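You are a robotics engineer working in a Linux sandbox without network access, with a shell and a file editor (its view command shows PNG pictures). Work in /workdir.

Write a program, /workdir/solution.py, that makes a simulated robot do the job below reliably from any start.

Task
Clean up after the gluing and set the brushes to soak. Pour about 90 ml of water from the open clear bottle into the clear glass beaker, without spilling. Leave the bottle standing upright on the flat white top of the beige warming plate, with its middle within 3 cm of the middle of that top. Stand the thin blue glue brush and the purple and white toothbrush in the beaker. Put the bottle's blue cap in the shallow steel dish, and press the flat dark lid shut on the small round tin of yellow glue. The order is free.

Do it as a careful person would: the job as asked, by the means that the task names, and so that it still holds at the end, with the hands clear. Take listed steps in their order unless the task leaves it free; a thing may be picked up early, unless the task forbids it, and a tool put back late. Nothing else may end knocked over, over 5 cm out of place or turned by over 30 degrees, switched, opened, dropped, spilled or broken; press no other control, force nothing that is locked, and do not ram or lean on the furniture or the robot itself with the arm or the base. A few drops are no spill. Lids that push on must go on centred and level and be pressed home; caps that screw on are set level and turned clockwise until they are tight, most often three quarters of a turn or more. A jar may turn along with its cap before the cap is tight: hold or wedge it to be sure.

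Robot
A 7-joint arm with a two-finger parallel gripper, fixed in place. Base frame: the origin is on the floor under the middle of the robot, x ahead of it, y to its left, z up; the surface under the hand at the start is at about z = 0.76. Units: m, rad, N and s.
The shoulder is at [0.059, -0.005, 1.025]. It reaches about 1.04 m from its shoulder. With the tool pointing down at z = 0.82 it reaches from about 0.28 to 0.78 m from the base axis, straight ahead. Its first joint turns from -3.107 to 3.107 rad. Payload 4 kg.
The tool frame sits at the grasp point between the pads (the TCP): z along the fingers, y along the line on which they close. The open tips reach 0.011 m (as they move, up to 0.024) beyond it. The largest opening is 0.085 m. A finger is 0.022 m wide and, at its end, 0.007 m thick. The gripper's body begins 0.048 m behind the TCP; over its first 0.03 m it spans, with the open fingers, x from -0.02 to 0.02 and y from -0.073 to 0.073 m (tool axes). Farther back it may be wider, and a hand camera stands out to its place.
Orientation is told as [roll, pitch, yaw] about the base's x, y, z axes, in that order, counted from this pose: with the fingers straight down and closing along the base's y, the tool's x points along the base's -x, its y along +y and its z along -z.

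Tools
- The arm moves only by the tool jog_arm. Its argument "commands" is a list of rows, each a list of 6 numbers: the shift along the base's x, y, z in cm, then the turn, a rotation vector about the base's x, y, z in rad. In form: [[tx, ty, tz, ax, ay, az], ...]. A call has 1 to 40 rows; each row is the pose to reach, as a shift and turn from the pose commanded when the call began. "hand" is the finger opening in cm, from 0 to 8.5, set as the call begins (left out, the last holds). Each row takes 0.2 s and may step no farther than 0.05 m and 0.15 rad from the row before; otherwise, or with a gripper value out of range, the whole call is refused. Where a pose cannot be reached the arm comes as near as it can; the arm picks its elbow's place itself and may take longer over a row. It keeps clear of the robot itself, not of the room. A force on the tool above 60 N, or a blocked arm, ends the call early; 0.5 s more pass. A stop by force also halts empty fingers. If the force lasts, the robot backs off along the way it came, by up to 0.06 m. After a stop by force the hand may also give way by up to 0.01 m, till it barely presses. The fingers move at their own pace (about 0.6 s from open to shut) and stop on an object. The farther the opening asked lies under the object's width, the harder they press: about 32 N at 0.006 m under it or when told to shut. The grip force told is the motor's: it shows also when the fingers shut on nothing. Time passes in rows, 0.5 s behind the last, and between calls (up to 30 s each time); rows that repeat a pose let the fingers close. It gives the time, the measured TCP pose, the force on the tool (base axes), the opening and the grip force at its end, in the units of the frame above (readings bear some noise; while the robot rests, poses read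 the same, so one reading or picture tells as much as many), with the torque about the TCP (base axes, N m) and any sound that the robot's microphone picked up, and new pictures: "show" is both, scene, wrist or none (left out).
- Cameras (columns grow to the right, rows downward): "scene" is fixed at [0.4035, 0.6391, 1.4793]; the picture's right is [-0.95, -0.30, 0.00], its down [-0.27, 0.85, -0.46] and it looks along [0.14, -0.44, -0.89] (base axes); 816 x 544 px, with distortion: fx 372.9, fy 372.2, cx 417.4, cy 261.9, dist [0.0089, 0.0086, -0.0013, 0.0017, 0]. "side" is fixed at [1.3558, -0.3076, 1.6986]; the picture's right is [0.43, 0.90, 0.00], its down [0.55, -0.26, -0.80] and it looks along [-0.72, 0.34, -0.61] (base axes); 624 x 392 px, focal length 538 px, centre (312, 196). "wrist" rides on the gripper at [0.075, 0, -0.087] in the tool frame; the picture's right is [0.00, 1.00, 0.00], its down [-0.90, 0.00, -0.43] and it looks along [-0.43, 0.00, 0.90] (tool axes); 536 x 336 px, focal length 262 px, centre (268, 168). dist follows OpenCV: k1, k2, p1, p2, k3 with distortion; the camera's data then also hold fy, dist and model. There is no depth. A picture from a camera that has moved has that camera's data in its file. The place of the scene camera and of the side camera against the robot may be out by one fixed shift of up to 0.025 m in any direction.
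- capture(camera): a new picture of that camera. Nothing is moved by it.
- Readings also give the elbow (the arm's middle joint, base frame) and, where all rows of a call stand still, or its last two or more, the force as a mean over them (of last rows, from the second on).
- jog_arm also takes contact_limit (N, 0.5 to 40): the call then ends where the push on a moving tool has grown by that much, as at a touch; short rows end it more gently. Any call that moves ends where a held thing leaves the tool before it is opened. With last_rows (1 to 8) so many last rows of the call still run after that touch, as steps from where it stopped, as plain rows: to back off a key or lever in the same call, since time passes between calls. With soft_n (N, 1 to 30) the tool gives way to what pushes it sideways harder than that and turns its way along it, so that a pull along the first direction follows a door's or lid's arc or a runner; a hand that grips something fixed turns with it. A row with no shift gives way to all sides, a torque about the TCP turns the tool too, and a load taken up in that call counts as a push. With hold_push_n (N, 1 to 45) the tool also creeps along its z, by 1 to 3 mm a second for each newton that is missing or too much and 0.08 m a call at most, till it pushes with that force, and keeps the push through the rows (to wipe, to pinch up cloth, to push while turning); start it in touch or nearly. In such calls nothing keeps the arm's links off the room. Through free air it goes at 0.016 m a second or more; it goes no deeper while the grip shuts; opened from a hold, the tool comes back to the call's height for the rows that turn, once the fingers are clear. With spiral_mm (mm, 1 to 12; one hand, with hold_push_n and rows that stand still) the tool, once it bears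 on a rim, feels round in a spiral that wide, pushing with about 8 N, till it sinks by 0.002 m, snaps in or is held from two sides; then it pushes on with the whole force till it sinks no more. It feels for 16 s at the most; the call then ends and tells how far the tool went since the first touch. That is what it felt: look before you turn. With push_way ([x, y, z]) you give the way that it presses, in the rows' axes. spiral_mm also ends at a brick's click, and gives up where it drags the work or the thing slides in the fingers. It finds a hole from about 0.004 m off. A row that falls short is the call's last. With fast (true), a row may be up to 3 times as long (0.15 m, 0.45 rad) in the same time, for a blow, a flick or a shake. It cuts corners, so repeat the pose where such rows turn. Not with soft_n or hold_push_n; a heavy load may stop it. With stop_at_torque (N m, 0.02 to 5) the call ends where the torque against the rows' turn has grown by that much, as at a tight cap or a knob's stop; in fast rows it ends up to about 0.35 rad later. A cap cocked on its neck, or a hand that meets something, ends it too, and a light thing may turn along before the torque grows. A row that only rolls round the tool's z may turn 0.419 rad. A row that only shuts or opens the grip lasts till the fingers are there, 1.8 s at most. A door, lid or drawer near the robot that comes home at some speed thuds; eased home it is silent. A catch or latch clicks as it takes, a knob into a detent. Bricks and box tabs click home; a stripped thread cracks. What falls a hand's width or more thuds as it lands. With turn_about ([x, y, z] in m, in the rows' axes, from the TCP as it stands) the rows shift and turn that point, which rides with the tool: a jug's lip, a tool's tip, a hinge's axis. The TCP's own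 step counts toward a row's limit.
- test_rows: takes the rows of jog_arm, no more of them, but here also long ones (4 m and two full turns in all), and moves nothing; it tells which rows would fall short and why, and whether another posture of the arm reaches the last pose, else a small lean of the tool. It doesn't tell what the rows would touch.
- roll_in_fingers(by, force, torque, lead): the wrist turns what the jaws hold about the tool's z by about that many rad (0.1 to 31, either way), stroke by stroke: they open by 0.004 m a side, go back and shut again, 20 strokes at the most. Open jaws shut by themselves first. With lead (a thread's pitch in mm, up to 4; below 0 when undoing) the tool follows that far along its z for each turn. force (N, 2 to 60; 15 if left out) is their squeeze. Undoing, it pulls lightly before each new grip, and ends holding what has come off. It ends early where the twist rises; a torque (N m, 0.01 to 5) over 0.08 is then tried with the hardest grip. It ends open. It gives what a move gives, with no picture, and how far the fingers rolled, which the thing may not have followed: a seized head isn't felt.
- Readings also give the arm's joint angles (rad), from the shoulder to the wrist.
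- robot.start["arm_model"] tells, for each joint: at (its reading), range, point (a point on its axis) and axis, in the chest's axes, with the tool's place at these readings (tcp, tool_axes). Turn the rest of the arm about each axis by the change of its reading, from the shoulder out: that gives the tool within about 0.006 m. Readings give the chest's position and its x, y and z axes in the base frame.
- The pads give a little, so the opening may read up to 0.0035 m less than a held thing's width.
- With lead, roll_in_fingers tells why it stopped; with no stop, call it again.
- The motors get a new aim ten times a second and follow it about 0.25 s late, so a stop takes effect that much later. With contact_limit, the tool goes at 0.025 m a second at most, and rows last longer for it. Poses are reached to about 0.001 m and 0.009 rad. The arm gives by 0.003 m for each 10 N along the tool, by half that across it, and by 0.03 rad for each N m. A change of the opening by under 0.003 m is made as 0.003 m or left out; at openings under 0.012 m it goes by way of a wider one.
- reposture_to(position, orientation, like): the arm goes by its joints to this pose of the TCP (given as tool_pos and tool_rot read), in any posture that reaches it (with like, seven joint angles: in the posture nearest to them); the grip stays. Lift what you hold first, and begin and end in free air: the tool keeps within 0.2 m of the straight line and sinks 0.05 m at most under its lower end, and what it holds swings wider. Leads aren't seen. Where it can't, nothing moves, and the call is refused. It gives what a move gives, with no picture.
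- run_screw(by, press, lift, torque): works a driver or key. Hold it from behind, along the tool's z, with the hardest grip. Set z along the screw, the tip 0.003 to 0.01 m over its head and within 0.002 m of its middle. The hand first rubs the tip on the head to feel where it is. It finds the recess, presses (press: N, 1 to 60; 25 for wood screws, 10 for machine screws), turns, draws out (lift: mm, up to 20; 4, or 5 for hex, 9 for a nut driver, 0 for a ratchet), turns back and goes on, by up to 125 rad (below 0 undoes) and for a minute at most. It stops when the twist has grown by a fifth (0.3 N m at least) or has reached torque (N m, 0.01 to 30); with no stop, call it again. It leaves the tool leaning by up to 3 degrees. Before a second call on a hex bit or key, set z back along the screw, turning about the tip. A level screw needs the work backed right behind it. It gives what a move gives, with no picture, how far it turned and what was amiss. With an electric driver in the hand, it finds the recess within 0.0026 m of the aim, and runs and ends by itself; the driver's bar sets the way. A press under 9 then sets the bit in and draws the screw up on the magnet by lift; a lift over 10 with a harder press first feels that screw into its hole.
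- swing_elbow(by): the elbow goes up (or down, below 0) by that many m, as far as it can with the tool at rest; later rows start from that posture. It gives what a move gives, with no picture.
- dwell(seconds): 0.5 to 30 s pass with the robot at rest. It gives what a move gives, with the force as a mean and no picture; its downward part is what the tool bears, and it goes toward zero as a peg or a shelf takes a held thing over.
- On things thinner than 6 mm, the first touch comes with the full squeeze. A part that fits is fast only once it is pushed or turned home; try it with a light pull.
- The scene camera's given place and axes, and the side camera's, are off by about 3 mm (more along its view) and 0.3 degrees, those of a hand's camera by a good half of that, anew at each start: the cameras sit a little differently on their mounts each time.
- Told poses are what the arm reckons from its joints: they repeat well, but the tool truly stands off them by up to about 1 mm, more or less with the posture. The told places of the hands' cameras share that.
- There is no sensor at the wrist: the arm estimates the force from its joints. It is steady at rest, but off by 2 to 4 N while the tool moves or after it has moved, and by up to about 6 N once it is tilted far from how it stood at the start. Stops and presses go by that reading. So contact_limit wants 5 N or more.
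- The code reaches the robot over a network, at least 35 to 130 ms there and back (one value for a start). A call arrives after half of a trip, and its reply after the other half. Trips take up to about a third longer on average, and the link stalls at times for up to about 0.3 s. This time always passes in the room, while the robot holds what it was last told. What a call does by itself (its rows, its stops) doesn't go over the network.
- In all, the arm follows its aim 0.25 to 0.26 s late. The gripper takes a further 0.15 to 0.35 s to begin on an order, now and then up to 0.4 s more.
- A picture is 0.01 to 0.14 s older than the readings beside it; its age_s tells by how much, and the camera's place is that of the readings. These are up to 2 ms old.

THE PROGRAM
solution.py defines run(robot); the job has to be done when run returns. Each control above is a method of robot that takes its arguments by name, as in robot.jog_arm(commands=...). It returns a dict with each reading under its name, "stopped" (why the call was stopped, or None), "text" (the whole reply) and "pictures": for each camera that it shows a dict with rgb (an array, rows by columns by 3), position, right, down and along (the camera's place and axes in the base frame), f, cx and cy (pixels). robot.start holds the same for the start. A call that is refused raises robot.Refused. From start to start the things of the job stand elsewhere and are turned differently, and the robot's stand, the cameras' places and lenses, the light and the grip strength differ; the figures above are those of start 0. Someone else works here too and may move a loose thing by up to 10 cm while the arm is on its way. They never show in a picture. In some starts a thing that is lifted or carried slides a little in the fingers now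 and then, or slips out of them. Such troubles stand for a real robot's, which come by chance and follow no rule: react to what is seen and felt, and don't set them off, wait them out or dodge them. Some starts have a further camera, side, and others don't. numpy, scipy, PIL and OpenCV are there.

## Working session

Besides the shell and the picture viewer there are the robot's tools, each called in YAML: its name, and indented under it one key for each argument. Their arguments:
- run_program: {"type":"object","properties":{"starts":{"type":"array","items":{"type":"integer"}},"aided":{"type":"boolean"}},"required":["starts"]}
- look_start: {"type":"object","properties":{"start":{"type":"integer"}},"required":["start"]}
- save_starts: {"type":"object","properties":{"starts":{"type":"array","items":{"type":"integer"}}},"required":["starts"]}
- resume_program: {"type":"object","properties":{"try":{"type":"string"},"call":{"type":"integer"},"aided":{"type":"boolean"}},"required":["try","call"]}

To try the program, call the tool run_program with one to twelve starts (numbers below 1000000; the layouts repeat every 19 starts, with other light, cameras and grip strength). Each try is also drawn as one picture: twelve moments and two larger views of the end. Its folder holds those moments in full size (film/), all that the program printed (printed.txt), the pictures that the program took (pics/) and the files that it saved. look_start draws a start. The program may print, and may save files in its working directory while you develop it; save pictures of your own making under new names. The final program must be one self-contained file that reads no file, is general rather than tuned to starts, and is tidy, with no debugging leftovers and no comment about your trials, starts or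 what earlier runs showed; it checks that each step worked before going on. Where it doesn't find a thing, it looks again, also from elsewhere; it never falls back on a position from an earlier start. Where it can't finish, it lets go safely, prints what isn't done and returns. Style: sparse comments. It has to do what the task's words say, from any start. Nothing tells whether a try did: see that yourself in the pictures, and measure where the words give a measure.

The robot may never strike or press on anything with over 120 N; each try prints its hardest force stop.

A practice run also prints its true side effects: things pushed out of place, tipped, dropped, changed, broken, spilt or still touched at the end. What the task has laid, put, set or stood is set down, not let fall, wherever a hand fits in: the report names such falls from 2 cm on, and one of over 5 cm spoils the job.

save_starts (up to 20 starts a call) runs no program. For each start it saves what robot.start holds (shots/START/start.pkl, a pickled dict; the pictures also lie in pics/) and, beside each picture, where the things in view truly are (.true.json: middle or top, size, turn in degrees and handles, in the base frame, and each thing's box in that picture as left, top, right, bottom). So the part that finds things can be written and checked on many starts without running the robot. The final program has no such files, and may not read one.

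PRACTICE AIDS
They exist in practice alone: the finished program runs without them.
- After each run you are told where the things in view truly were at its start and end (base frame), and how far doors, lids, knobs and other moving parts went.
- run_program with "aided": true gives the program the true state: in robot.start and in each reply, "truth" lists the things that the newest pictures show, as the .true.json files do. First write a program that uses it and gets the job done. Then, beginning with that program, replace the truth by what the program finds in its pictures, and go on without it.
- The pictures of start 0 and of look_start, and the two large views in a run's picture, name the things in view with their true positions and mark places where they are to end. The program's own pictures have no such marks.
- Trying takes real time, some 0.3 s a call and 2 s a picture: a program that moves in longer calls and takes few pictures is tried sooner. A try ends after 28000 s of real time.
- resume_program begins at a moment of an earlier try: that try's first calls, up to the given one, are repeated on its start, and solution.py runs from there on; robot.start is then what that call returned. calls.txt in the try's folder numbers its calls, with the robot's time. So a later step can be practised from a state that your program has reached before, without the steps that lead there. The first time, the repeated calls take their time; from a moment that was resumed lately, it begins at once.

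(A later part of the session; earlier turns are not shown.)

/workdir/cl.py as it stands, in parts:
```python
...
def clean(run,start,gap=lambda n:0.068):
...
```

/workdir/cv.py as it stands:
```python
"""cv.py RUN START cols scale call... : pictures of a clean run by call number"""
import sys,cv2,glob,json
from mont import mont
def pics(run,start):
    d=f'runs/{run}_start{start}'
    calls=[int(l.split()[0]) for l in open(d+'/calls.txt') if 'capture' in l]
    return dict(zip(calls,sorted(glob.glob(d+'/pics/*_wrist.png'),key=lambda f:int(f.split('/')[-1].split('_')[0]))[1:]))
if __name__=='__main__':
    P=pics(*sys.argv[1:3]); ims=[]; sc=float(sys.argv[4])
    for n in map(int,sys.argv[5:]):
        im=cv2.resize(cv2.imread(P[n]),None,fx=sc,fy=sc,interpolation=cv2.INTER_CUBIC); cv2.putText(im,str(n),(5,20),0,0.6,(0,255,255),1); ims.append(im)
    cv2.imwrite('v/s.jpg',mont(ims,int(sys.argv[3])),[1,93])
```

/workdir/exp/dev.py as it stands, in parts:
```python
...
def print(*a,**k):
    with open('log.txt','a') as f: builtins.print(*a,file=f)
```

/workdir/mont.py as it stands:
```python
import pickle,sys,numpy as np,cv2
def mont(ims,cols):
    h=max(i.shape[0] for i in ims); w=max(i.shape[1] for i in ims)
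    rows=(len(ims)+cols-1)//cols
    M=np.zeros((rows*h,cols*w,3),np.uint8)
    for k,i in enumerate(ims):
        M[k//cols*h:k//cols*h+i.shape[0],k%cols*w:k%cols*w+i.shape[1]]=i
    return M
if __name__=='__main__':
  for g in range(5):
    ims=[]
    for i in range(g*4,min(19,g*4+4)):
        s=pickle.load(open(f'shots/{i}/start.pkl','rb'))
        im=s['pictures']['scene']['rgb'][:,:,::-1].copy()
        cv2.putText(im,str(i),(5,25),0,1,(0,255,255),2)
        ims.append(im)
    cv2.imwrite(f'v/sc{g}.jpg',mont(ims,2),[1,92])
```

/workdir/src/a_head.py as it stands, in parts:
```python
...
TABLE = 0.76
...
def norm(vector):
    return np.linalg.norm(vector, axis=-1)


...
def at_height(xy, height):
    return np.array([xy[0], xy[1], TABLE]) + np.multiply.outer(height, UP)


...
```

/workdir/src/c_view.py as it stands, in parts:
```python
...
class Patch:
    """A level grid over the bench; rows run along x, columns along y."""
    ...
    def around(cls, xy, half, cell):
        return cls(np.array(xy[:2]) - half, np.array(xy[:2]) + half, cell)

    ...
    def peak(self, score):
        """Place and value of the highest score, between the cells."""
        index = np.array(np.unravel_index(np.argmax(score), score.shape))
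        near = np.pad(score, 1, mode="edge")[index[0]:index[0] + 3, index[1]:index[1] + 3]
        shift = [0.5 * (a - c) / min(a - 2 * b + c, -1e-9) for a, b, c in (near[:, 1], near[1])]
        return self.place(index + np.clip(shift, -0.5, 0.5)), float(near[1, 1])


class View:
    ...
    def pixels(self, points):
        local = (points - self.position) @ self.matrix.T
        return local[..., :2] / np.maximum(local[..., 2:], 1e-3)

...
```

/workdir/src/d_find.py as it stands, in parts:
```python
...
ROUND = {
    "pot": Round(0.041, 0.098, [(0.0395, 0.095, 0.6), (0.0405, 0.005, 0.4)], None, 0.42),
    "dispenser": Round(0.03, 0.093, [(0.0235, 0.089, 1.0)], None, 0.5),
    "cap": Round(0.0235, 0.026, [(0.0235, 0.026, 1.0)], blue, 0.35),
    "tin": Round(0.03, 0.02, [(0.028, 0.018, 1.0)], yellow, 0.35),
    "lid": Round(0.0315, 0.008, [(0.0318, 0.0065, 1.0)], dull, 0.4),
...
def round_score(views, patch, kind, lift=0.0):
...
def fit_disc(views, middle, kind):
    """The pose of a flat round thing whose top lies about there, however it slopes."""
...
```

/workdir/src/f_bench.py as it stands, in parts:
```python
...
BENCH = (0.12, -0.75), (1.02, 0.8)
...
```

run_program:
  starts: [77000,77001,77002,77003,77004,77005,77006,77007,77008,77009,77010,77011]

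```text
start 77000: the program ran to its end; ended at 525 s after 267 calls; force stops 0; side effects: none; picture: runs/039_start77000/film.png
truly, at the start (base frame, m): rinse bottle middle [0.225, 0.214, 0.828], turned -115.0 degrees; lab beaker middle [0.254, 0.345, 0.807], turned 69.0 degrees; warming plate top [0.497, -0.13, 0.834], turned -90.0 degrees; glue brush middle [0.546, 0.294, 0.766], turned -13.0 degrees; toothbrush middle [0.29, 0.44, 0.765], turned 0.0 degrees; cap middle [0.43, 0.42, 0.773], turned -90.0 degrees; screw dish middle [0.385, 0.3, 0.774], turned -90.0 degrees; tin of ultraviolet glue middle [0.659, 0.194, 0.77], turned 85.0 degrees; cell charger plug middle [0.218, 0.1, 0.865], turned 90.0 degrees
truly, at the end (base frame, m): rinse bottle middle [0.496, -0.13, 0.902], turned -10.0 degrees; lab beaker middle [0.254, 0.345, 0.807], turned 69.0 degrees; warming plate top [0.497, -0.13, 0.834], turned -90.0 degrees; glue brush middle [0.249, 0.351, 0.824], turned -17.0 degrees; toothbrush middle [0.275, 0.332, 0.847], turned 164.0 degrees; cap middle [0.385, 0.301, 0.782], turned 150.0 degrees; screw dish middle [0.385, 0.3, 0.774], turned -90.0 degrees; tin of ultraviolet glue middle [0.658, 0.198, 0.77], turned 85.0 degrees; cell charger plug middle [0.218, 0.1, 0.865], turned 90.0 degrees; black wiping cloth middle [0.345, 0.552, 0.772], its own corners [[0.283, 0.58, 0.764], [0.294, 0.529, 0.782], [0.388, 0.519, 0.791], [0.41, 0.543, 0.76]], 36% lying open; cell charger cord middle [0.303, 0.082, 0.775]; alcohol dish middle [0.56, 0.38, 0.844], slid to -0.0 (shut 0.0, open 0.007)
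truly, parts that move: alcohol dish slides from 0 (shut) to 7 (open) mm: -0 at the start, -0 to -0 on the way, -0 at the end; cell charger key slides from 0 (shut) to 2 (open) mm: -0 at the start, -0 to -0 on the way, -0 at the end; warming plate key slides from 0 (shut) to 2 (open) mm: -0 at the start, -0 to -0 on the way, -0 at the end; warming plate dial turns from -90 (shut) to 90 (open) degrees: -90 at the start, -90 to -90 on the way, -90 at the end; ultraviolet box lid turns from 0 (shut) to 100 (open) degrees: -0 at the start, -0 to -0 on the way, -0 at the end; ultraviolet lamp box key slides from 0 (shut) to 2 (open) mm: -0 at the start, -0 to -0 on the way, -0 at the end; screen cleaner spray trigger turns from 0 (shut) to 20 (open) degrees: -0 at the start, -0 to -0 on the way, -0 at the end
The job is done.

start 77001: the program ran to its end; ended at 541 s after 276 calls; force stops 0; side effects: none; picture: runs/039_start77001/film.png
truly, at the start (base frame, m): rinse bottle middle [0.294, 0.208, 0.828], turned 48.0 degrees; lab beaker middle [0.293, 0.346, 0.807], turned -147.0 degrees; warming plate top [0.547, -0.13, 0.834], turned -90.0 degrees; glue brush middle [0.679, 0.373, 0.766], turned -89.0 degrees; toothbrush middle [0.351, 0.471, 0.765], turned -9.0 degrees; cap middle [0.48, 0.42, 0.773], turned -90.0 degrees; screw dish middle [0.439, 0.318, 0.774], turned -82.0 degrees; tin of ultraviolet glue middle [0.801, 0.138, 0.77], turned 84.0 degrees; cell charger plug middle [0.268, 0.1, 0.865], turned 90.0 degrees; warming plate plug middle [0.268, -0.1, 0.865], turned 90.0 degrees; cell charger cord middle [0.353, 0.082, 0.775]; cell charger middle [0.547, 0.07, 0.774], turned 90.0 degrees; warming plate cord middle [0.358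, -0.119, 0.774]; glue tin lid middle [0.5, 0.19, 0.764], turned -90.0 degrees; cell charger key middle [0.598, 0.103, 0.786], slid to -0.0 (shut 0.0, open 0.002)
truly, at the end (base frame, m): rinse bottle middle [0.548, -0.13, 0.902], turned -117.0 degrees; lab beaker middle [0.293, 0.346, 0.807], turned -147.0 degrees; warming plate top [0.547, -0.13, 0.834], turned -90.0 degrees; glue brush middle [0.299, 0.349, 0.824], turned 172.0 degrees; toothbrush middle [0.267, 0.348, 0.846], turned -17.0 degrees; cap middle [0.439, 0.318, 0.782], turned -30.0 degrees; screw dish middle [0.439, 0.318, 0.774], turned -82.0 degrees; tin of ultraviolet glue middle [0.806, 0.135, 0.77], turned 82.0 degrees; cell charger plug middle [0.268, 0.1, 0.865], turned 90.0 degrees; black wiping cloth middle [0.395, 0.552, 0.772], its own corners [[0.333, 0.58, 0.764], [0.344, 0.529, 0.782], [0.438, 0.519, 0.791], [0.46, 0.543, 0.76]], 36% lying open; cell charger cord middle [0.353, 0.082, 0.775]
truly, parts that move: cell charger key slides from 0 (shut) to 2 (open) mm: -0 at the start, -0 to -0 on the way, -0 at the end; alcohol dish slides from 0 (shut) to 7 (open) mm: -0 at the start, -0 to -0 on the way, -0 at the end; warming plate dial turns from -90 (shut) to 90 (open) degrees: -90 at the start, -90 to -90 on the way, -90 at the end; ultraviolet box lid turns from 0 (shut) to 100 (open) degrees: -0 at the start, -0 to -0 on the way, -0 at the end; screen cleaner spray trigger turns from 0 (shut) to 20 (open) degrees: -0 at the start, -0 to -0 on the way, -0 at the end; warming plate key slides from 0 (shut) to 2 (open) mm: -0 at the start, -0 to -0 on the way, -0 at the end; ultraviolet lamp box key slides from 0 (shut) to 2 (open) mm: -0 at the start, -0 to -0 on the way, -0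 at the end
The job is done.

start 77002: the program ran to its end; ended at 553 s after 288 calls; force stops 0; side effects: none; picture: runs/039_start77002/film.png
truly, at the start (base frame, m): rinse bottle middle [0.345, -0.004, 0.828], turned -102.0 degrees; lab beaker middle [0.273, 0.325, 0.807], turned 81.0 degrees; warming plate top [0.547, -0.33, 0.834], turned -90.0 degrees; glue brush middle [0.53, 0.121, 0.766], turned -84.0 degrees; toothbrush middle [0.34, 0.24, 0.765], turned 0.0 degrees; cap middle [0.48, 0.22, 0.773], turned -90.0 degrees; screw dish middle [0.348, 0.146, 0.774], turned 92.0 degrees; tin of ultraviolet glue middle [0.796, 0.219, 0.77], turned 62.0 degrees; cell charger plug middle [0.268, -0.1, 0.865], turned 90.0 degrees; cell charger cord middle [0.353, -0.118, 0.775]; glue tin lid middle [0.5, -0.01, 0.764], turned -90.0 degrees; cell charger middle [0.547, -0.13, 0.774], turned 90.0 degrees; tool pot middle [0.605, -0.012, 0.809], turned -90.0 degrees; warming plate plug middle [0.268, -0.3, 0.865], turned 90.0 degrees; cell charger key middle [0.598, -0.097, 0.786], slid to -0.0 (shut 0.0, open 0.002); alcohol dish middle [0.61, 0.18, 0.844], slid to -0.0 (shut 0.0, open 0.007)
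truly, at the end (base frame, m): rinse bottle middle [0.549, -0.332, 0.902], turned -96.0 degrees; lab beaker middle [0.273, 0.325, 0.807], turned 81.0 degrees; warming plate top [0.547, -0.33, 0.834], turned -90.0 degrees; glue brush middle [0.266, 0.325, 0.825], turned -6.0 degrees; toothbrush middle [0.257, 0.347, 0.849], turned -21.0 degrees; cap middle [0.347, 0.146, 0.782], turned -75.0 degrees; screw dish middle [0.348, 0.146, 0.774], turned 92.0 degrees; tin of ultraviolet glue middle [0.798, 0.215, 0.77], turned 62.0 degrees; black wiping cloth middle [0.395, 0.353, 0.772], its own corners [[0.333, 0.38, 0.764], [0.344, 0.329, 0.782], [0.438, 0.319, 0.791], [0.46, 0.343, 0.76]], 36% lying open; teal screwdriver middle [0.399, 0.555, 0.768], turned 13.0 degrees
truly, parts that move: cell charger key slides from 0 (shut) to 2 (open) mm: -0 at the start, -0 to -0 on the way, -0 at the end; alcohol dish slides from 0 (shut) to 7 (open) mm: -0 at the start, -0 to -0 on the way, -0 at the end; warming plate dial turns from -90 (shut) to 90 (open) degrees: -90 at the start, -90 to -90 on the way, -90 at the end; ultraviolet box lid turns from 0 (shut) to 100 (open) degrees: -0 at the start, -0 to -0 on the way, -0 at the end; flex cable end turns from -100 (shut) to 100 (open) degrees: -0 at the start, -0 to -0 on the way, -0 at the end; warming plate key slides from 0 (shut) to 2 (open) mm: -0 at the start, -0 to -0 on the way, -0 at the end; screen cleaner spray trigger turns from 0 (shut) to 20 (open) degrees: -0 at the start, -0 to -0 on the way, -0 at the end; ultraviolet lamp box key slides from 0 (shut) to 2 (open) mm: -0 at the start, -0 to -0 on the way, -0 at the end
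The job is done.

start 77003: the program ran to its end; ended at 560 s after 287 calls; force stops 0; side effects: none; picture: runs/039_start77003/film.png
truly, at the start (base frame, m): rinse bottle middle [0.333, 0.265, 0.828], turned 54.0 degrees; lab beaker middle [0.249, 0.466, 0.807], turned 63.0 degrees; warming plate top [0.497, -0.03, 0.834], turned -90.0 degrees; glue brush middle [0.498, 0.446, 0.766], turned -98.0 degrees; toothbrush middle [0.29, 0.54, 0.765], turned 0.0 degrees; cap middle [0.43, 0.52, 0.773], turned -90.0 degrees; screw dish middle [0.397, 0.411, 0.774], turned -4.0 degrees; tin of ultraviolet glue middle [0.747, 0.441, 0.77], turned -9.0 degrees; warming plate plug middle [0.218, 0.0, 0.865], turned 90.0 degrees; cell charger plug middle [0.218, 0.2, 0.865], turned 90.0 degrees; warming plate middle [0.497, -0.03, 0.797], turned 90.0 degrees; warming plate cord middle [0.308, -0.019, 0.774]; cell charger cord middle [0.303, 0.182, 0.775]; cell charger middle [0.497, 0.17, 0.774], turned 90.0 degrees; warming plate dial middle [0.57, -0.008, 0.791], turned to -90.0 degrees (shut -90.0, open 90.0); cell charger key middle [0.548, 0.203, 0.786], slid to -0.0 (shut 0.0, open 0.002)
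truly, at the end (base frame, m): rinse bottle middle [0.504, -0.025, 0.902], turned -29.0 degrees; lab beaker middle [0.249, 0.466, 0.807], turned 63.0 degrees; warming plate top [0.497, -0.03, 0.834], turned -90.0 degrees; glue brush middle [0.256, 0.463, 0.824], turned 168.0 degrees; toothbrush middle [0.274, 0.473, 0.848], turned 168.0 degrees; cap middle [0.398, 0.411, 0.782], turned -60.0 degrees; screw dish middle [0.397, 0.411, 0.774], turned -4.0 degrees; tin of ultraviolet glue middle [0.75, 0.437, 0.77], turned -9.0 degrees; cell charger plug middle [0.218, 0.2, 0.865], turned 90.0 degrees; cell charger cord middle [0.303, 0.182, 0.775]; black wiping cloth middle [0.345, 0.652, 0.772], its own corners [[0.283, 0.68, 0.764], [0.294, 0.629, 0.782], [0.388, 0.619, 0.791], [0.41, 0.643, 0.76]], 36% lying open; alcohol dish middle [0.56, 0.48, 0.844], slid to -0.0 (shut 0.0, open 0.007)
truly, parts that move: warming plate dial turns from -90 (shut) to 90 (open) degrees: -90 at the start, -90 to -90 on the way, -90 at the end; cell charger key slides from 0 (shut) to 2 (open) mm: -0 at the start, -0 to -0 on the way, -0 at the end; alcohol dish slides from 0 (shut) to 7 (open) mm: -0 at the start, -0 to -0 on the way, -0 at the end; ultraviolet box lid turns from 0 (shut) to 100 (open) degrees: -0 at the start, -0 to -0 on the way, -0 at the end; screen cleaner spray trigger turns from 0 (shut) to 20 (open) degrees: -0 at the start, -0 to -0 on the way, -0 at the end; warming plate key slides from 0 (shut) to 2 (open) mm: -0 at the start, -0 to -0 on the way, -0 at the end; ultraviolet lamp box key slides from 0 (shut) to 2 (open) mm: -0 at the start, -0 to -0 on the way, -0 at the end
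The job is done.

start 77004: the program ran to its end; ended at 523 s after 283 calls; force stops 0; side effects: none; picture: runs/039_start77004/film.png
truly, at the start (base frame, m): rinse bottle middle [0.267, 0.22, 0.828], turned -4.0 degrees; lab beaker middle [0.223, 0.407, 0.807], turned -60.0 degrees; warming plate top [0.497, -0.08, 0.834], turned -90.0 degrees; glue brush middle [0.716, 0.301, 0.766], turned 149.0 degrees; toothbrush middle [0.29, 0.49, 0.765], turned 0.0 degrees; cap middle [0.43, 0.47, 0.773], turned -90.0 degrees; screw dish middle [0.417, 0.373, 0.774], turned -97.0 degrees; tin of ultraviolet glue middle [0.769, 0.401, 0.77], turned -52.0 degrees; cell charger plug middle [0.218, 0.15, 0.865], turned 90.0 degrees; cell charger cord middle [0.303, 0.132, 0.775]; warming plate plug middle [0.218, -0.05, 0.865], turned 90.0 degrees
truly, at the end (base frame, m): rinse bottle middle [0.498, -0.079, 0.902], turned -139.0 degrees; lab beaker middle [0.223, 0.407, 0.807], turned -60.0 degrees; warming plate top [0.497, -0.08, 0.834], turned -90.0 degrees; glue brush middle [0.217, 0.404, 0.824], turned -13.0 degrees; toothbrush middle [0.205, 0.425, 0.848], turned -19.0 degrees; cap middle [0.416, 0.372, 0.782], turned -45.0 degrees; screw dish middle [0.417, 0.373, 0.774], turned -97.0 degrees; tin of ultraviolet glue middle [0.772, 0.398, 0.77], turned -52.0 degrees; cell charger plug middle [0.218, 0.15, 0.865], turned 90.0 degrees; black wiping cloth middle [0.345, 0.602, 0.772], its own corners [[0.283, 0.63, 0.764], [0.294, 0.579, 0.782], [0.388, 0.569, 0.791], [0.41, 0.593, 0.76]], 36% lying open; cell charger cord middle [0.303, 0.132, 0.775]
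truly, parts that move: alcohol dish slides from 0 (shut) to 7 (open) mm: -0 at the start, -0 to -0 on the way, -0 at the end; cell charger key slides from 0 (shut) to 2 (open) mm: -0 at the start, -0 to -0 on the way, -0 at the end; warming plate dial turns from -90 (shut) to 90 (open) degrees: -90 at the start, -90 to -90 on the way, -90 at the end; ultraviolet box lid turns from 0 (shut) to 100 (open) degrees: -0 at the start, -0 to -0 on the way, -0 at the end; screen cleaner spray trigger turns from 0 (shut) to 20 (open) degrees: -0 at the start, -0 to -0 on the way, -0 at the end; warming plate key slides from 0 (shut) to 2 (open) mm: -0 at the start, -0 to -0 on the way, -0 at the end; ultraviolet lamp box key slides from 0 (shut) to 2 (open) mm: -0 at the start, -0 to -0 on the way, -0 at the end
The job is done.

start 77005: the program ran to its end; ended at 630 s after 307 calls; force stops 0; side effects: none; picture: runs/039_start77005/film.png
truly, at the start (base frame, m): rinse bottle middle [0.438, 0.184, 0.828], turned 114.0 degrees; lab beaker middle [0.318, 0.5, 0.807], turned -176.0 degrees; warming plate top [0.597, -0.13, 0.834], turned -90.0 degrees; glue brush middle [0.58, 0.321, 0.766], turned -84.0 degrees; toothbrush middle [0.39, 0.44, 0.765], turned 0.0 degrees; cap middle [0.53, 0.42, 0.773], turned -90.0 degrees; screw dish middle [0.486, 0.314, 0.774], turned 96.0 degrees; tin of ultraviolet glue middle [0.756, 0.129, 0.77], turned 133.0 degrees; cell charger plug middle [0.318, 0.1, 0.865], turned 90.0 degrees
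truly, at the end (base frame, m): rinse bottle middle [0.599, -0.129, 0.902], turned 41.0 degrees; lab beaker middle [0.318, 0.5, 0.807], turned -176.0 degrees; warming plate top [0.597, -0.13, 0.834], turned -90.0 degrees; glue brush middle [0.325, 0.504, 0.824], turned 174.0 degrees; toothbrush middle [0.292, 0.502, 0.846], turned -18.0 degrees; cap middle [0.486, 0.314, 0.782], turned -15.0 degrees; screw dish middle [0.486, 0.314, 0.774], turned 96.0 degrees; tin of ultraviolet glue middle [0.761, 0.133, 0.77], turned 135.0 degrees; black wiping cloth middle [0.445, 0.552, 0.772], its own corners [[0.383, 0.58, 0.764], [0.394, 0.529, 0.782], [0.488, 0.519, 0.791], [0.51, 0.543, 0.76]], 36% lying open; teal screwdriver middle [0.449, 0.755, 0.768], turned 13.0 degrees
truly, parts that move: cell charger key slides from 0 (shut) to 2 (open) mm: -0 at the start, -0 to -0 on the way, -0 at the end; warming plate key slides from 0 (shut) to 2 (open) mm: -0 at the start, -0 to -0 on the way, -0 at the end; warming plate dial turns from -90 (shut) to 90 (open) degrees: -90 at the start, -90 to -90 on the way, -90 at the end; ultraviolet box lid turns from 0 (shut) to 100 (open) degrees: -0 at the start, -0 to -0 on the way, -0 at the end; ultraviolet lamp box key slides from 0 (shut) to 2 (open) mm: -0 at the start, -0 to -0 on the way, -0 at the end; alcohol dish slides from 0 (shut) to 7 (open) mm: -0 at the start, -0 to -0 on the way, -0 at the end; screen cleaner spray trigger turns from 0 (shut) to 20 (open) degrees: -0 at the start, -0 to -0 on the way, -0 at the end
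The job is done.

start 77006: the program ran to its end; ended at 543 s after 286 calls; force stops 0; side effects: none; picture: runs/039_start77006/film.png
truly, at the start (base frame, m): rinse bottle middle [0.295, -0.006, 0.828], turned 54.0 degrees; lab beaker middle [0.291, 0.249, 0.807], turned 52.0 degrees; warming plate top [0.547, -0.13, 0.834], turned -90.0 degrees; glue brush middle [0.735, 0.204, 0.766], turned -135.0 degrees; toothbrush middle [0.34, 0.44, 0.765], turned 0.0 degrees; cap middle [0.48, 0.42, 0.773], turned -90.0 degrees; screw dish middle [0.435, 0.3, 0.774], turned -90.0 degrees; tin of ultraviolet glue middle [0.699, 0.434, 0.77], turned -140.0 degrees; warming plate plug middle [0.268, -0.1, 0.865], turned 90.0 degrees; cell charger plug middle [0.268, 0.1, 0.865], turned 90.0 degrees; warming plate cord middle [0.358, -0.119, 0.774]; ultraviolet lamp box plug middle [0.268, -0.37, 0.865], turned 90.0 degrees; warming plate middle [0.547, -0.13, 0.797], turned 90.0 degrees; cell charger cord middle [0.353, 0.082, 0.775]; warming plate dial middle [0.62, -0.108, 0.791], turned to -90.0 degrees (shut -90.0, open 90.0)
truly, at the end (base frame, m): rinse bottle middle [0.549, -0.13, 0.902], turned -96.0 degrees; lab beaker middle [0.291, 0.249, 0.807], turned 52.0 degrees; warming plate top [0.547, -0.13, 0.834], turned -90.0 degrees; glue brush middle [0.284, 0.252, 0.824], turned -49.0 degrees; toothbrush middle [0.284, 0.273, 0.848], turned -49.0 degrees; cap middle [0.435, 0.298, 0.782], turned 60.0 degrees; screw dish middle [0.435, 0.3, 0.774], turned -90.0 degrees; tin of ultraviolet glue middle [0.701, 0.437, 0.77], turned -142.0 degrees; cell charger plug middle [0.268, 0.1, 0.865], turned 90.0 degrees; cell charger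 cord middle [0.353, 0.082, 0.775]; black wiping cloth middle [0.395, 0.552, 0.772], its own corners [[0.333, 0.58, 0.764], [0.344, 0.529, 0.782], [0.438, 0.519, 0.791], [0.46, 0.543, 0.76]], 36% lying open; warming plate plug middle [0.268, -0.1, 0.865], turned 90.0 degrees; alcohol dish middle [0.61, 0.38, 0.844], slid to -0.0 (shut 0.0, open 0.007)
truly, parts that move: warming plate dial turns from -90 (shut) to 90 (open) degrees: -90 at the start, -90 to -90 on the way, -90 at the end; alcohol dish slides from 0 (shut) to 7 (open) mm: -0 at the start, -0 to -0 on the way, -0 at the end; cell charger key slides from 0 (shut) to 2 (open) mm: -0 at the start, -0 to -0 on the way, -0 at the end; ultraviolet box lid turns from 0 (shut) to 100 (open) degrees: -0 at the start, -0 to -0 on the way, -0 at the end; screen cleaner spray trigger turns from 0 (shut) to 20 (open) degrees: -0 at the start, -0 to -0 on the way, -0 at the end; warming plate key slides from 0 (shut) to 2 (open) mm: -0 at the start, -0 to -0 on the way, -0 at the end; ultraviolet lamp box key slides from 0 (shut) to 2 (open) mm: -0 at the start, -0 to -0 on the way, -0 at the end
The job is done.

start 77007: the program ran to its end; ended at 491 s after 262 calls; force stops 0; side effects: none; picture: runs/039_start77007/film.png
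truly, at the start (base frame, m): rinse bottle middle [0.366, 0.1, 0.828], turned -100.0 degrees; lab beaker middle [0.312, 0.324, 0.807], turned 52.0 degrees; warming plate top [0.547, -0.03, 0.834], turned -90.0 degrees; glue brush middle [0.318, 0.451, 0.766], turned 47.0 degrees; toothbrush middle [0.334, 0.576, 0.765], turned -8.0 degrees; cap middle [0.48, 0.52, 0.773], turned -90.0 degrees; screw dish middle [0.435, 0.4, 0.774], turned -90.0 degrees; tin of ultraviolet glue middle [0.768, 0.264, 0.77], turned -113.0 degrees; cell charger plug middle [0.268, 0.2, 0.865], turned 90.0 degrees; warming plate plug middle [0.268, 0.0, 0.865], turned 90.0 degrees; cell charger cord middle [0.353, 0.182, 0.775]; glue tin lid middle [0.5, 0.29, 0.764], turned -90.0 degrees; cell charger middle [0.547, 0.17, 0.774], turned 90.0 degrees; tool pot middle [0.605, 0.288, 0.809], turned -90.0 degrees; cell charger key middle [0.598, 0.203, 0.786], slid to -0.0 (shut 0.0, open 0.002)
truly, at the end (base frame, m): rinse bottle middle [0.548, -0.029, 0.902], turned -180.0 degrees; lab beaker middle [0.312, 0.324, 0.807], turned 52.0 degrees; warming plate top [0.547, -0.03, 0.834], turned -90.0 degrees; glue brush middle [0.304, 0.323, 0.825], turned -26.0 degrees; toothbrush middle [0.298, 0.343, 0.848], turned -27.0 degrees; cap middle [0.435, 0.399, 0.782], turned 30.0 degrees; screw dish middle [0.435, 0.4, 0.774], turned -90.0 degrees; tin of ultraviolet glue middle [0.77, 0.26, 0.77], turned -114.0 degrees; cell charger plug middle [0.268, 0.2, 0.865], turned 90.0 degrees; cell charger cord middle [0.353, 0.182, 0.775]; warming plate plug middle [0.268, 0.0, 0.865], turned 90.0 degrees
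truly, parts that move: cell charger key slides from 0 (shut) to 2 (open) mm: -0 at the start, -0 to -0 on the way, -0 at the end; warming plate dial turns from -90 (shut) to 90 (open) degrees: -90 at the start, -90 to -90 on the way, -90 at the end; ultraviolet box lid turns from 0 (shut) to 100 (open) degrees: -0 at the start, -0 to -0 on the way, -0 at the end; screen cleaner spray trigger turns from 0 (shut) to 20 (open) degrees: -0 at the start, -0 to -0 on the way, -0 at the end; alcohol dish slides from 0 (shut) to 7 (open) mm: -0 at the start, -0 to -0 on the way, -0 at the end; warming plate key slides from 0 (shut) to 2 (open) mm: -0 at the start, -0 to -0 on the way, -0 at the end; ultraviolet lamp box key slides from 0 (shut) to 2 (open) mm: -0 at the start, -0 to -0 on the way, -0 at the end
The job is done.

start 77008: the program ran to its end; ended at 541 s after 298 calls; force stops 0; side effects: none; picture: runs/039_start77008/film.png
truly, at the start (base frame, m): rinse bottle middle [0.506, 0.276, 0.828], turned -27.0 degrees; lab beaker middle [0.381, 0.263, 0.807], turned -7.0 degrees; warming plate top [0.647, -0.08, 0.834], turned -90.0 degrees; glue brush middle [0.627, 0.471, 0.766], turned 89.0 degrees; toothbrush middle [0.44, 0.49, 0.765], turned 0.0 degrees; cap middle [0.58, 0.47, 0.773], turned -90.0 degrees; screw dish middle [0.421, 0.395, 0.774], turned -166.0 degrees; tin of ultraviolet glue middle [0.86, 0.18, 0.77], turned 72.0 degrees; cell charger plug middle [0.368, 0.15, 0.865], turned 90.0 degrees; warming plate plug middle [0.368, -0.05, 0.865], turned 90.0 degrees; cell charger cord middle [0.453, 0.131, 0.775]; warming plate cord middle [0.458, -0.069, 0.774]
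truly, at the end (base frame, m): rinse bottle middle [0.649, -0.079, 0.902], turned -125.0 degrees; lab beaker middle [0.381, 0.263, 0.807], turned -7.0 degrees; warming plate top [0.647, -0.08, 0.834], turned -90.0 degrees; glue brush middle [0.384, 0.256, 0.824], turned 116.0 degrees; toothbrush middle [0.371, 0.285, 0.847], turned -43.0 degrees; cap middle [0.421, 0.393, 0.782], turned 144.0 degrees; screw dish middle [0.421, 0.395, 0.774], turned -166.0 degrees; tin of ultraviolet glue middle [0.866, 0.181, 0.77], turned 71.0 degrees; cell charger plug middle [0.368, 0.15, 0.865], turned 90.0 degrees; cell charger cord middle [0.453, 0.131, 0.775]; warming plate plug middle [0.368, -0.05, 0.865], turned 90.0 degrees
truly, parts that move: cell charger key slides from 0 (shut) to 2 (open) mm: -0 at the start, -0 to -0 on the way, -0 at the end; ultraviolet box lid turns from 0 (shut) to 100 (open) degrees: -0 at the start, -0 to -0 on the way, -0 at the end; warming plate dial turns from -90 (shut) to 90 (open) degrees: -90 at the start, -90 to -90 on the way, -90 at the end; alcohol dish slides from 0 (shut) to 7 (open) mm: -0 at the start, -0 to -0 on the way, -0 at the end; warming plate key slides from 0 (shut) to 2 (open) mm: -0 at the start, -0 to -0 on the way, -0 at the end; screen cleaner spray trigger turns from 0 (shut) to 20 (open) degrees: -0 at the start, -0 to -0 on the way, -0 at the end; ultraviolet lamp box key slides from 0 (shut) to 2 (open) mm: -0 at the start, -0 to -0 on the way, -0 at the end
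put the cap in the dish: the arm was stopped on its way
The job is done.

start 77009: the program ran to its end; ended at 574 s after 289 calls; force stops 0; side effects: none; picture: runs/039_start77009/film.png
truly, at the start (base frame, m): rinse bottle middle [0.311, 0.159, 0.828], turned 124.0 degrees; lab beaker middle [0.248, 0.3, 0.807], turned 59.0 degrees; warming plate top [0.497, -0.13, 0.834], turned -90.0 degrees; glue brush middle [0.557, 0.433, 0.766], turned 175.0 degrees; toothbrush middle [0.28, 0.426, 0.765], turned -157.0 degrees; cap middle [0.43, 0.42, 0.773], turned -90.0 degrees; screw dish middle [0.385, 0.3, 0.774], turned -90.0 degrees; tin of ultraviolet glue middle [0.725, 0.34, 0.77], turned -3.0 degrees; warming plate plug middle [0.218, -0.1, 0.865], turned 90.0 degrees; cell charger plug middle [0.218, 0.1, 0.865], turned 90.0 degrees; warming plate middle [0.497, -0.13, 0.797], turned 90.0 degrees; cell charger cord middle [0.303, 0.082, 0.775]; warming plate cord middle [0.308, -0.119, 0.774]; cell charger middle [0.497, 0.07, 0.774], turned 90.0 degrees; warming plate dial middle [0.57, -0.108, 0.791], turned to -90.0 degrees (shut -90.0, open 90.0); cell charger key middle [0.548, 0.103, 0.786], slid to -0.0 (shut 0.0, open 0.002)
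truly, at the end (base frame, m): rinse bottle middle [0.499, -0.128, 0.902], turned 30.0 degrees; lab beaker middle [0.248, 0.3, 0.807], turned 59.0 degrees; warming plate top [0.497, -0.13, 0.834], turned -90.0 degrees; glue brush middle [0.244, 0.309, 0.824], turned -21.0 degrees; toothbrush middle [0.227, 0.303, 0.848], turned -20.0 degrees; cap middle [0.386, 0.3, 0.782], turned 150.0 degrees; screw dish middle [0.385, 0.3, 0.774], turned -90.0 degrees; tin of ultraviolet glue middle [0.728, 0.336, 0.77], turned -2.0 degrees; cell charger plug middle [0.218, 0.1, 0.865], turned 90.0 degrees; cell charger cord middle [0.303, 0.082, 0.775]; warming plate plug middle [0.218, -0.1, 0.865], turned 90.0 degrees
truly, parts that move: warming plate dial turns from -90 (shut) to 90 (open) degrees: -90 at the start, -90 to -90 on the way, -90 at the end; cell charger key slides from 0 (shut) to 2 (open) mm: -0 at the start, -0 to -0 on the way, -0 at the end; alcohol dish slides from 0 (shut) to 7 (open) mm: -0 at the start, -0 to -0 on the way, -0 at the end; ultraviolet box lid turns from 0 (shut) to 100 (open) degrees: -0 at the start, -0 to -0 on the way, -0 at the end; screen cleaner spray trigger turns from 0 (shut) to 20 (open) degrees: -0 at the start, -0 to -0 on the way, -0 at the end; warming plate key slides from 0 (shut) to 2 (open) mm: -0 at the start, -0 to -0 on the way, -0 at the end; ultraviolet lamp box key slides from 0 (shut) to 2 (open) mm: -0 at the start, -0 to -0 on the way, -0 at the end
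The job is done.

start 77010: the program ran to its end; ended at 502 s after 266 calls; force stops 0; side effects: none; picture: runs/039_start77010/film.png
truly, at the start (base frame, m): rinse bottle middle [0.4, 0.162, 0.828], turned -140.0 degrees; lab beaker middle [0.269, 0.289, 0.807], turned 74.0 degrees; warming plate top [0.547, -0.13, 0.834], turned -90.0 degrees; glue brush middle [0.543, 0.388, 0.766], turned -85.0 degrees; toothbrush middle [0.34, 0.44, 0.765], turned 0.0 degrees; cap middle [0.48, 0.42, 0.773], turned -90.0 degrees; screw dish middle [0.444, 0.306, 0.774], turned 50.0 degrees; tin of ultraviolet glue middle [0.716, 0.095, 0.77], turned 63.0 degrees; cell charger plug middle [0.268, 0.1, 0.865], turned 90.0 degrees; cell charger cord middle [0.353, 0.082, 0.775]
truly, at the end (base frame, m): rinse bottle middle [0.549, -0.128, 0.902], turned 133.0 degrees; lab beaker middle [0.269, 0.289, 0.807], turned 74.0 degrees; warming plate top [0.547, -0.13, 0.834], turned -90.0 degrees; glue brush middle [0.261, 0.29, 0.824], turned -25.0 degrees; toothbrush middle [0.256, 0.31, 0.848], turned -31.0 degrees; cap middle [0.444, 0.306, 0.782], turned 165.0 degrees; screw dish middle [0.444, 0.306, 0.774], turned 50.0 degrees; tin of ultraviolet glue middle [0.721, 0.093, 0.77], turned 63.0 degrees; cell charger plug middle [0.268, 0.1, 0.865], turned 90.0 degrees; cell charger cord middle [0.353, 0.082, 0.775]; black wiping cloth middle [0.395, 0.552, 0.772], its own corners [[0.333, 0.58, 0.764], [0.344, 0.529, 0.782], [0.438, 0.519, 0.791], [0.46, 0.543, 0.76]], 36% lying open
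truly, parts that move: alcohol dish slides from 0 (shut) to 7 (open) mm: -0 at the start, -0 to -0 on the way, -0 at the end; cell charger key slides from 0 (shut) to 2 (open) mm: -0 at the start, -0 to -0 on the way, -0 at the end; warming plate dial turns from -90 (shut) to 90 (open) degrees: -90 at the start, -90 to -90 on the way, -90 at the end; ultraviolet box lid turns from 0 (shut) to 100 (open) degrees: -0 at the start, -0 to -0 on the way, -0 at the end; screen cleaner spray trigger turns from 0 (shut) to 20 (open) degrees: -0 at the start, -0 to -0 on the way, -0 at the end; warming plate key slides from 0 (shut) to 2 (open) mm: -0 at the start, -0 to -0 on the way, -0 at the end; ultraviolet lamp box key slides from 0 (shut) to 2 (open) mm: -0 at the start, -0 to -0 on the way, -0 at the end
The job is done.

start 77011: the program ran to its end; ended at 648 s after 343 calls; force stops 0; side effects: none; picture: runs/039_start77011/film.png
truly, at the start (base frame, m): rinse bottle middle [0.321, 0.047, 0.828], turned -15.0 degrees; lab beaker middle [0.27, 0.392, 0.807], turned -90.0 degrees; warming plate top [0.497, -0.08, 0.834], turned -90.0 degrees; glue brush middle [0.664, 0.204, 0.766], turned -52.0 degrees; toothbrush middle [0.299, 0.495, 0.765], turned 17.0 degrees; cap middle [0.43, 0.47, 0.773], turned -90.0 degrees; screw dish middle [0.329, 0.259, 0.774], turned -54.0 degrees; tin of ultraviolet glue middle [0.721, 0.338, 0.77], turned -163.0 degrees; warming plate plug middle [0.218, -0.05, 0.865], turned 90.0 degrees; cell charger plug middle [0.218, 0.15, 0.865], turned 90.0 degrees; warming plate middle [0.497, -0.08, 0.797], turned 90.0 degrees; warming plate cord middle [0.308, -0.069, 0.774]; cell charger cord middle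 [0.303, 0.132, 0.775]; warming plate dial middle [0.57, -0.058, 0.791], turned to -90.0 degrees (shut -90.0, open 90.0)
truly, at the end (base frame, m): rinse bottle middle [0.498, -0.078, 0.902], turned -90.0 degrees; lab beaker middle [0.27, 0.392, 0.807], turned -90.0 degrees; warming plate top [0.497, -0.08, 0.834], turned -90.0 degrees; glue brush middle [0.265, 0.397, 0.824], turned -18.0 degrees; toothbrush middle [0.246, 0.387, 0.848], turned -16.0 degrees; cap middle [0.329, 0.258, 0.782], turned -16.0 degrees; screw dish middle [0.329, 0.259, 0.774], turned -54.0 degrees; tin of ultraviolet glue middle [0.723, 0.334, 0.77], turned -162.0 degrees; cell charger plug middle [0.218, 0.15, 0.865], turned 90.0 degrees; cell charger cord middle [0.303, 0.132, 0.775]; black wiping cloth middle [0.345, 0.602, 0.772], its own corners [[0.283, 0.63, 0.764], [0.294, 0.579, 0.782], [0.388, 0.569, 0.791], [0.41, 0.593, 0.76]], 36% lying open; alcohol dish middle [0.56, 0.43, 0.844], slid to -0.0 (shut 0.0, open 0.007)
truly, parts that move: warming plate dial turns from -90 (shut) to 90 (open) degrees: -90 at the start, -90 to -90 on the way, -90 at the end; alcohol dish slides from 0 (shut) to 7 (open) mm: -0 at the start, -0 to -0 on the way, -0 at the end; cell charger key slides from 0 (shut) to 2 (open) mm: -0 at the start, -0 to -0 on the way, -0 at the end; ultraviolet box lid turns from 0 (shut) to 100 (open) degrees: -0 at the start, -0 to -0 on the way, -0 at the end; screen cleaner spray trigger turns from 0 (shut) to 20 (open) degrees: -0 at the start, -0 to -0 on the way, -0 at the end; warming plate key slides from 0 (shut) to 2 (open) mm: -0 at the start, -0 to -0 on the way, -0 at the end; ultraviolet lamp box key slides from 0 (shut) to 2 (open) mm: -0 at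 the start, -0 to -0 on the way, -0 at the end
pour the water: the bottle has slid in the fingers
put the cap in the dish: the arm was stopped on its way
The job is done.
```

```bash
cd /workdir; head -5 runs/039_start77008/calls.txt | cut -c1-250; cat cl.py | head -30; cat exp/r_measure.py; cat t99.py; ls runs/039_start77008/film
```

```text
1 8.0 s reposture_to
2 8.1 s capture
3 10.2 s reposture_to
4 10.3 s capture
5 12.9 s reposture_to
"""views of a clean run, with the tool pose rebuilt from the camera's data"""
from lib import *
import json
from cv import pics
def clean(run,start,gap=lambda n:0.068):
    out={}
    for n,f in pics(run,start).items():
        j=json.load(open(f[:-3]+'json')); j['rgb']=cv2.imread(f)[:,:,::-1].copy()
        A=np.array([j['right'],j['down'],j['along']]); u,_,vt=np.linalg.svd(A.T@CAMERA_AXES); R=u@vt
        out[n]=(j,(np.array(j['position'])-R@CAMERA_AT,R))
    first=[n for n in out][:20]
    m=mount_error([View(*out[n],.085) for n in first])
    return {n:View(*out[n],.085 if n in first else gap(n),m) for n in out}
import pickle
BEAKER,PLATE=(0.248,0.3),(0.499,-0.13)
def run(robot):
    start=robot.start
    print('arm_model' in start)
    job=Job(robot); job.note('beaker',Spot(np.array(BEAKER))); job.note('bottle',Spot(np.array(PLATE),lift=PLATE_HEIGHT)); job.survey()
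    xy=job.spots['beaker'].xy; out=[]
    head,dep,dist=grid(HEADS,[.3,.4,.5],[.19,.22])
    pose=sighting(hand_frame(head+np.pi,-(np.pi/2-dep-CAMERA_TILT)),at_height(xy,.03),dist[:,None])
    legs=[Leg(job.overhead(pose),hand_balls(OPEN)),Leg(pose,hand_balls(OPEN))]; cost=1.0*dep
    for k in range(3):
        try: i,(_,p)=job.set_out(legs,cost)
        except NoWay: break
        job.step_to(p); out.append((job.look().shot,job.mount,xy)); job.retreat(); cost=cost+np.maximum(1.2-np.abs(wrap(head-head[i])),0)
    pickle.dump(out,open('close.pkl','wb'))
"""t99.py RUNDIR: close-ups with 80/90/100 ml marks, and the edge-based amount"""
from lib import *
from mont import mont
def unroll(v,xy,ml,side=0,half=1.0,n=100,r=BORE):
    a=bearing(at_height(xy,0.)-v.position)+side+np.linspace(-half,half,n)
    return v.at(v.rgb,at_height(xy,.002+ml*1e-6/(np.pi*BORE**2))[:,None]+r*heading(a))
ims=[]; mls=np.arange(135,54.9,-.5); est=[]
for shot,m,c in pickle.load(open(sys.argv[1]+'/close.pkl','rb')):
    v=View(*shot,m)
    for side in 0,np.pi:
        g=np.log(unroll(v,c,mls,side,1.1 if side==0 else .9,90).mean(-1)+10)
        e=np.median(np.abs(ndimage.gaussian_filter1d(g,2.5,0,order=1)),1) if side==0 else np.median(-ndimage.gaussian_filter1d(g,2.5,0,order=2),1)
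        est.append(float(mls[6:-6][np.argmax(e[6:-6])]))
    p=v.pixels(at_height(c,.035)[None])[0]; k=4; w,h=65,60
    x0,y0=int(p[0])-w,int(p[1])-h
    im=cv2.warpAffine(np.uint8(v.rgb[:,:,::-1]),np.float32([[k,0,-k*x0+(k-1)/2],[0,k,-k*y0+(k-1)/2]]),(2*w*k,2*h*k),flags=cv2.INTER_CUBIC)
    for ml,col in (80,(0,0,255)),(90,(0,255,0)),(100,(255,0,0)):
        z=BEAKER_FLOOR+ml*1e-6/(np.pi*BORE**2); b=bearing(at_height(c,0)-v.position)
        for a in (0,np.pi,0.8,np.pi+.8):
            q=(v.pixels(at_height(c,z)+BORE*heading(b+a+np.linspace(-.08,.08,3)))-[x0,y0])*k+(k-1)/2
            cv2.polylines(im,[np.int32(q*8)],False,col,1,cv2.LINE_AA,3)
    ims.append(im)
print(est,np.median(est)); cv2.imwrite('v/s.jpg',mont(ims,3),[1,93])
00_0s.png
01_26s.png
02_43s.png
03_104s.png
04_127s.png
05_159s.png
06_199s.png
07_250s.png
08_297s.png
09_370s.png
10_438s.png
11_541s.png
```

```bash
cd /workdir && (nohup python3 t100.py 100 160 > /tmp/dry1.txt 2>&1 &) ; cat > t110.py <<'E'
"""t110.py RUN: last views of the tin and the beaker in each clean try"""
from cl import *
from mont import mont
ims=[]
for d in sorted(glob.glob(f'runs/{sys.argv[1]}_*')):
    V=clean(sys.argv[1],d.split('start')[1],lambda n:.03); N=sorted(V); S=[V[n] for n in N[:20]]
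    xy,_=Patch(*BENCH,.003).peak(round_score(S,Patch(*BENCH,.003),ROUND['tin'])); row=[]
    vs=[V[n] for n in N[-14:] if norm(V[n].pixels(at_height(xy,.02))-[268,130])<110 and norm(V[n].position-at_height(xy,0))<.45][-2:]
    near=Patch.around(xy,.02,.0005); sc=[round_score(vs,near,ROUND['lid'],h).max() for h in np.arange(.005,.0301,.001)]
    c=near.peak(round_score(vs,near,ROUND['lid'],.013))[0]
    pl,R=fit_disc(vs,at_height(c,.021),ROUND['lid'])
    print(d[-5:],len(vs),'lid lift',round(1000*(pl[2]-TABLE),1),'tilt',round(np.degrees(np.arccos(R[2,2]))))
    x,y=vs[-1].pixels(at_height(c,.015)); im=cv2.resize(cv2.getRectSubPix(vs[-1].rgb.astype(np.uint8),(80,80),(float(x),float(y)))[...,::-1],None,fx=3,fy=3,interpolation=cv2.INTER_CUBIC)
    cv2.putText(im,d[-5:],(3,15),0,.5,(0,255,255),1); ims.append(im)
cv2.imwrite('v/s.jpg',mont(ims,6),[1,93])
E
python3 t110.py 039
```

```text
77000 2 lid lift 0.7 tilt 49
77001 2 lid lift 5.2 tilt 47
77002 2 lid lift 14.6 tilt 60
77003 2 lid lift -0.9 tilt 58
77004 2 lid lift 8.0 tilt 42
77005 2 lid lift 18.0 tilt 48
77006 2 lid lift -3.9 tilt 10
77007 2 lid lift 3.2 tilt 39
77008 2 lid lift 5.1 tilt 52
77009 2 lid lift 1.8 tilt 49
77010 2 lid lift -2.3 tilt 45
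77011 2 lid lift -1.0 tilt 57
```

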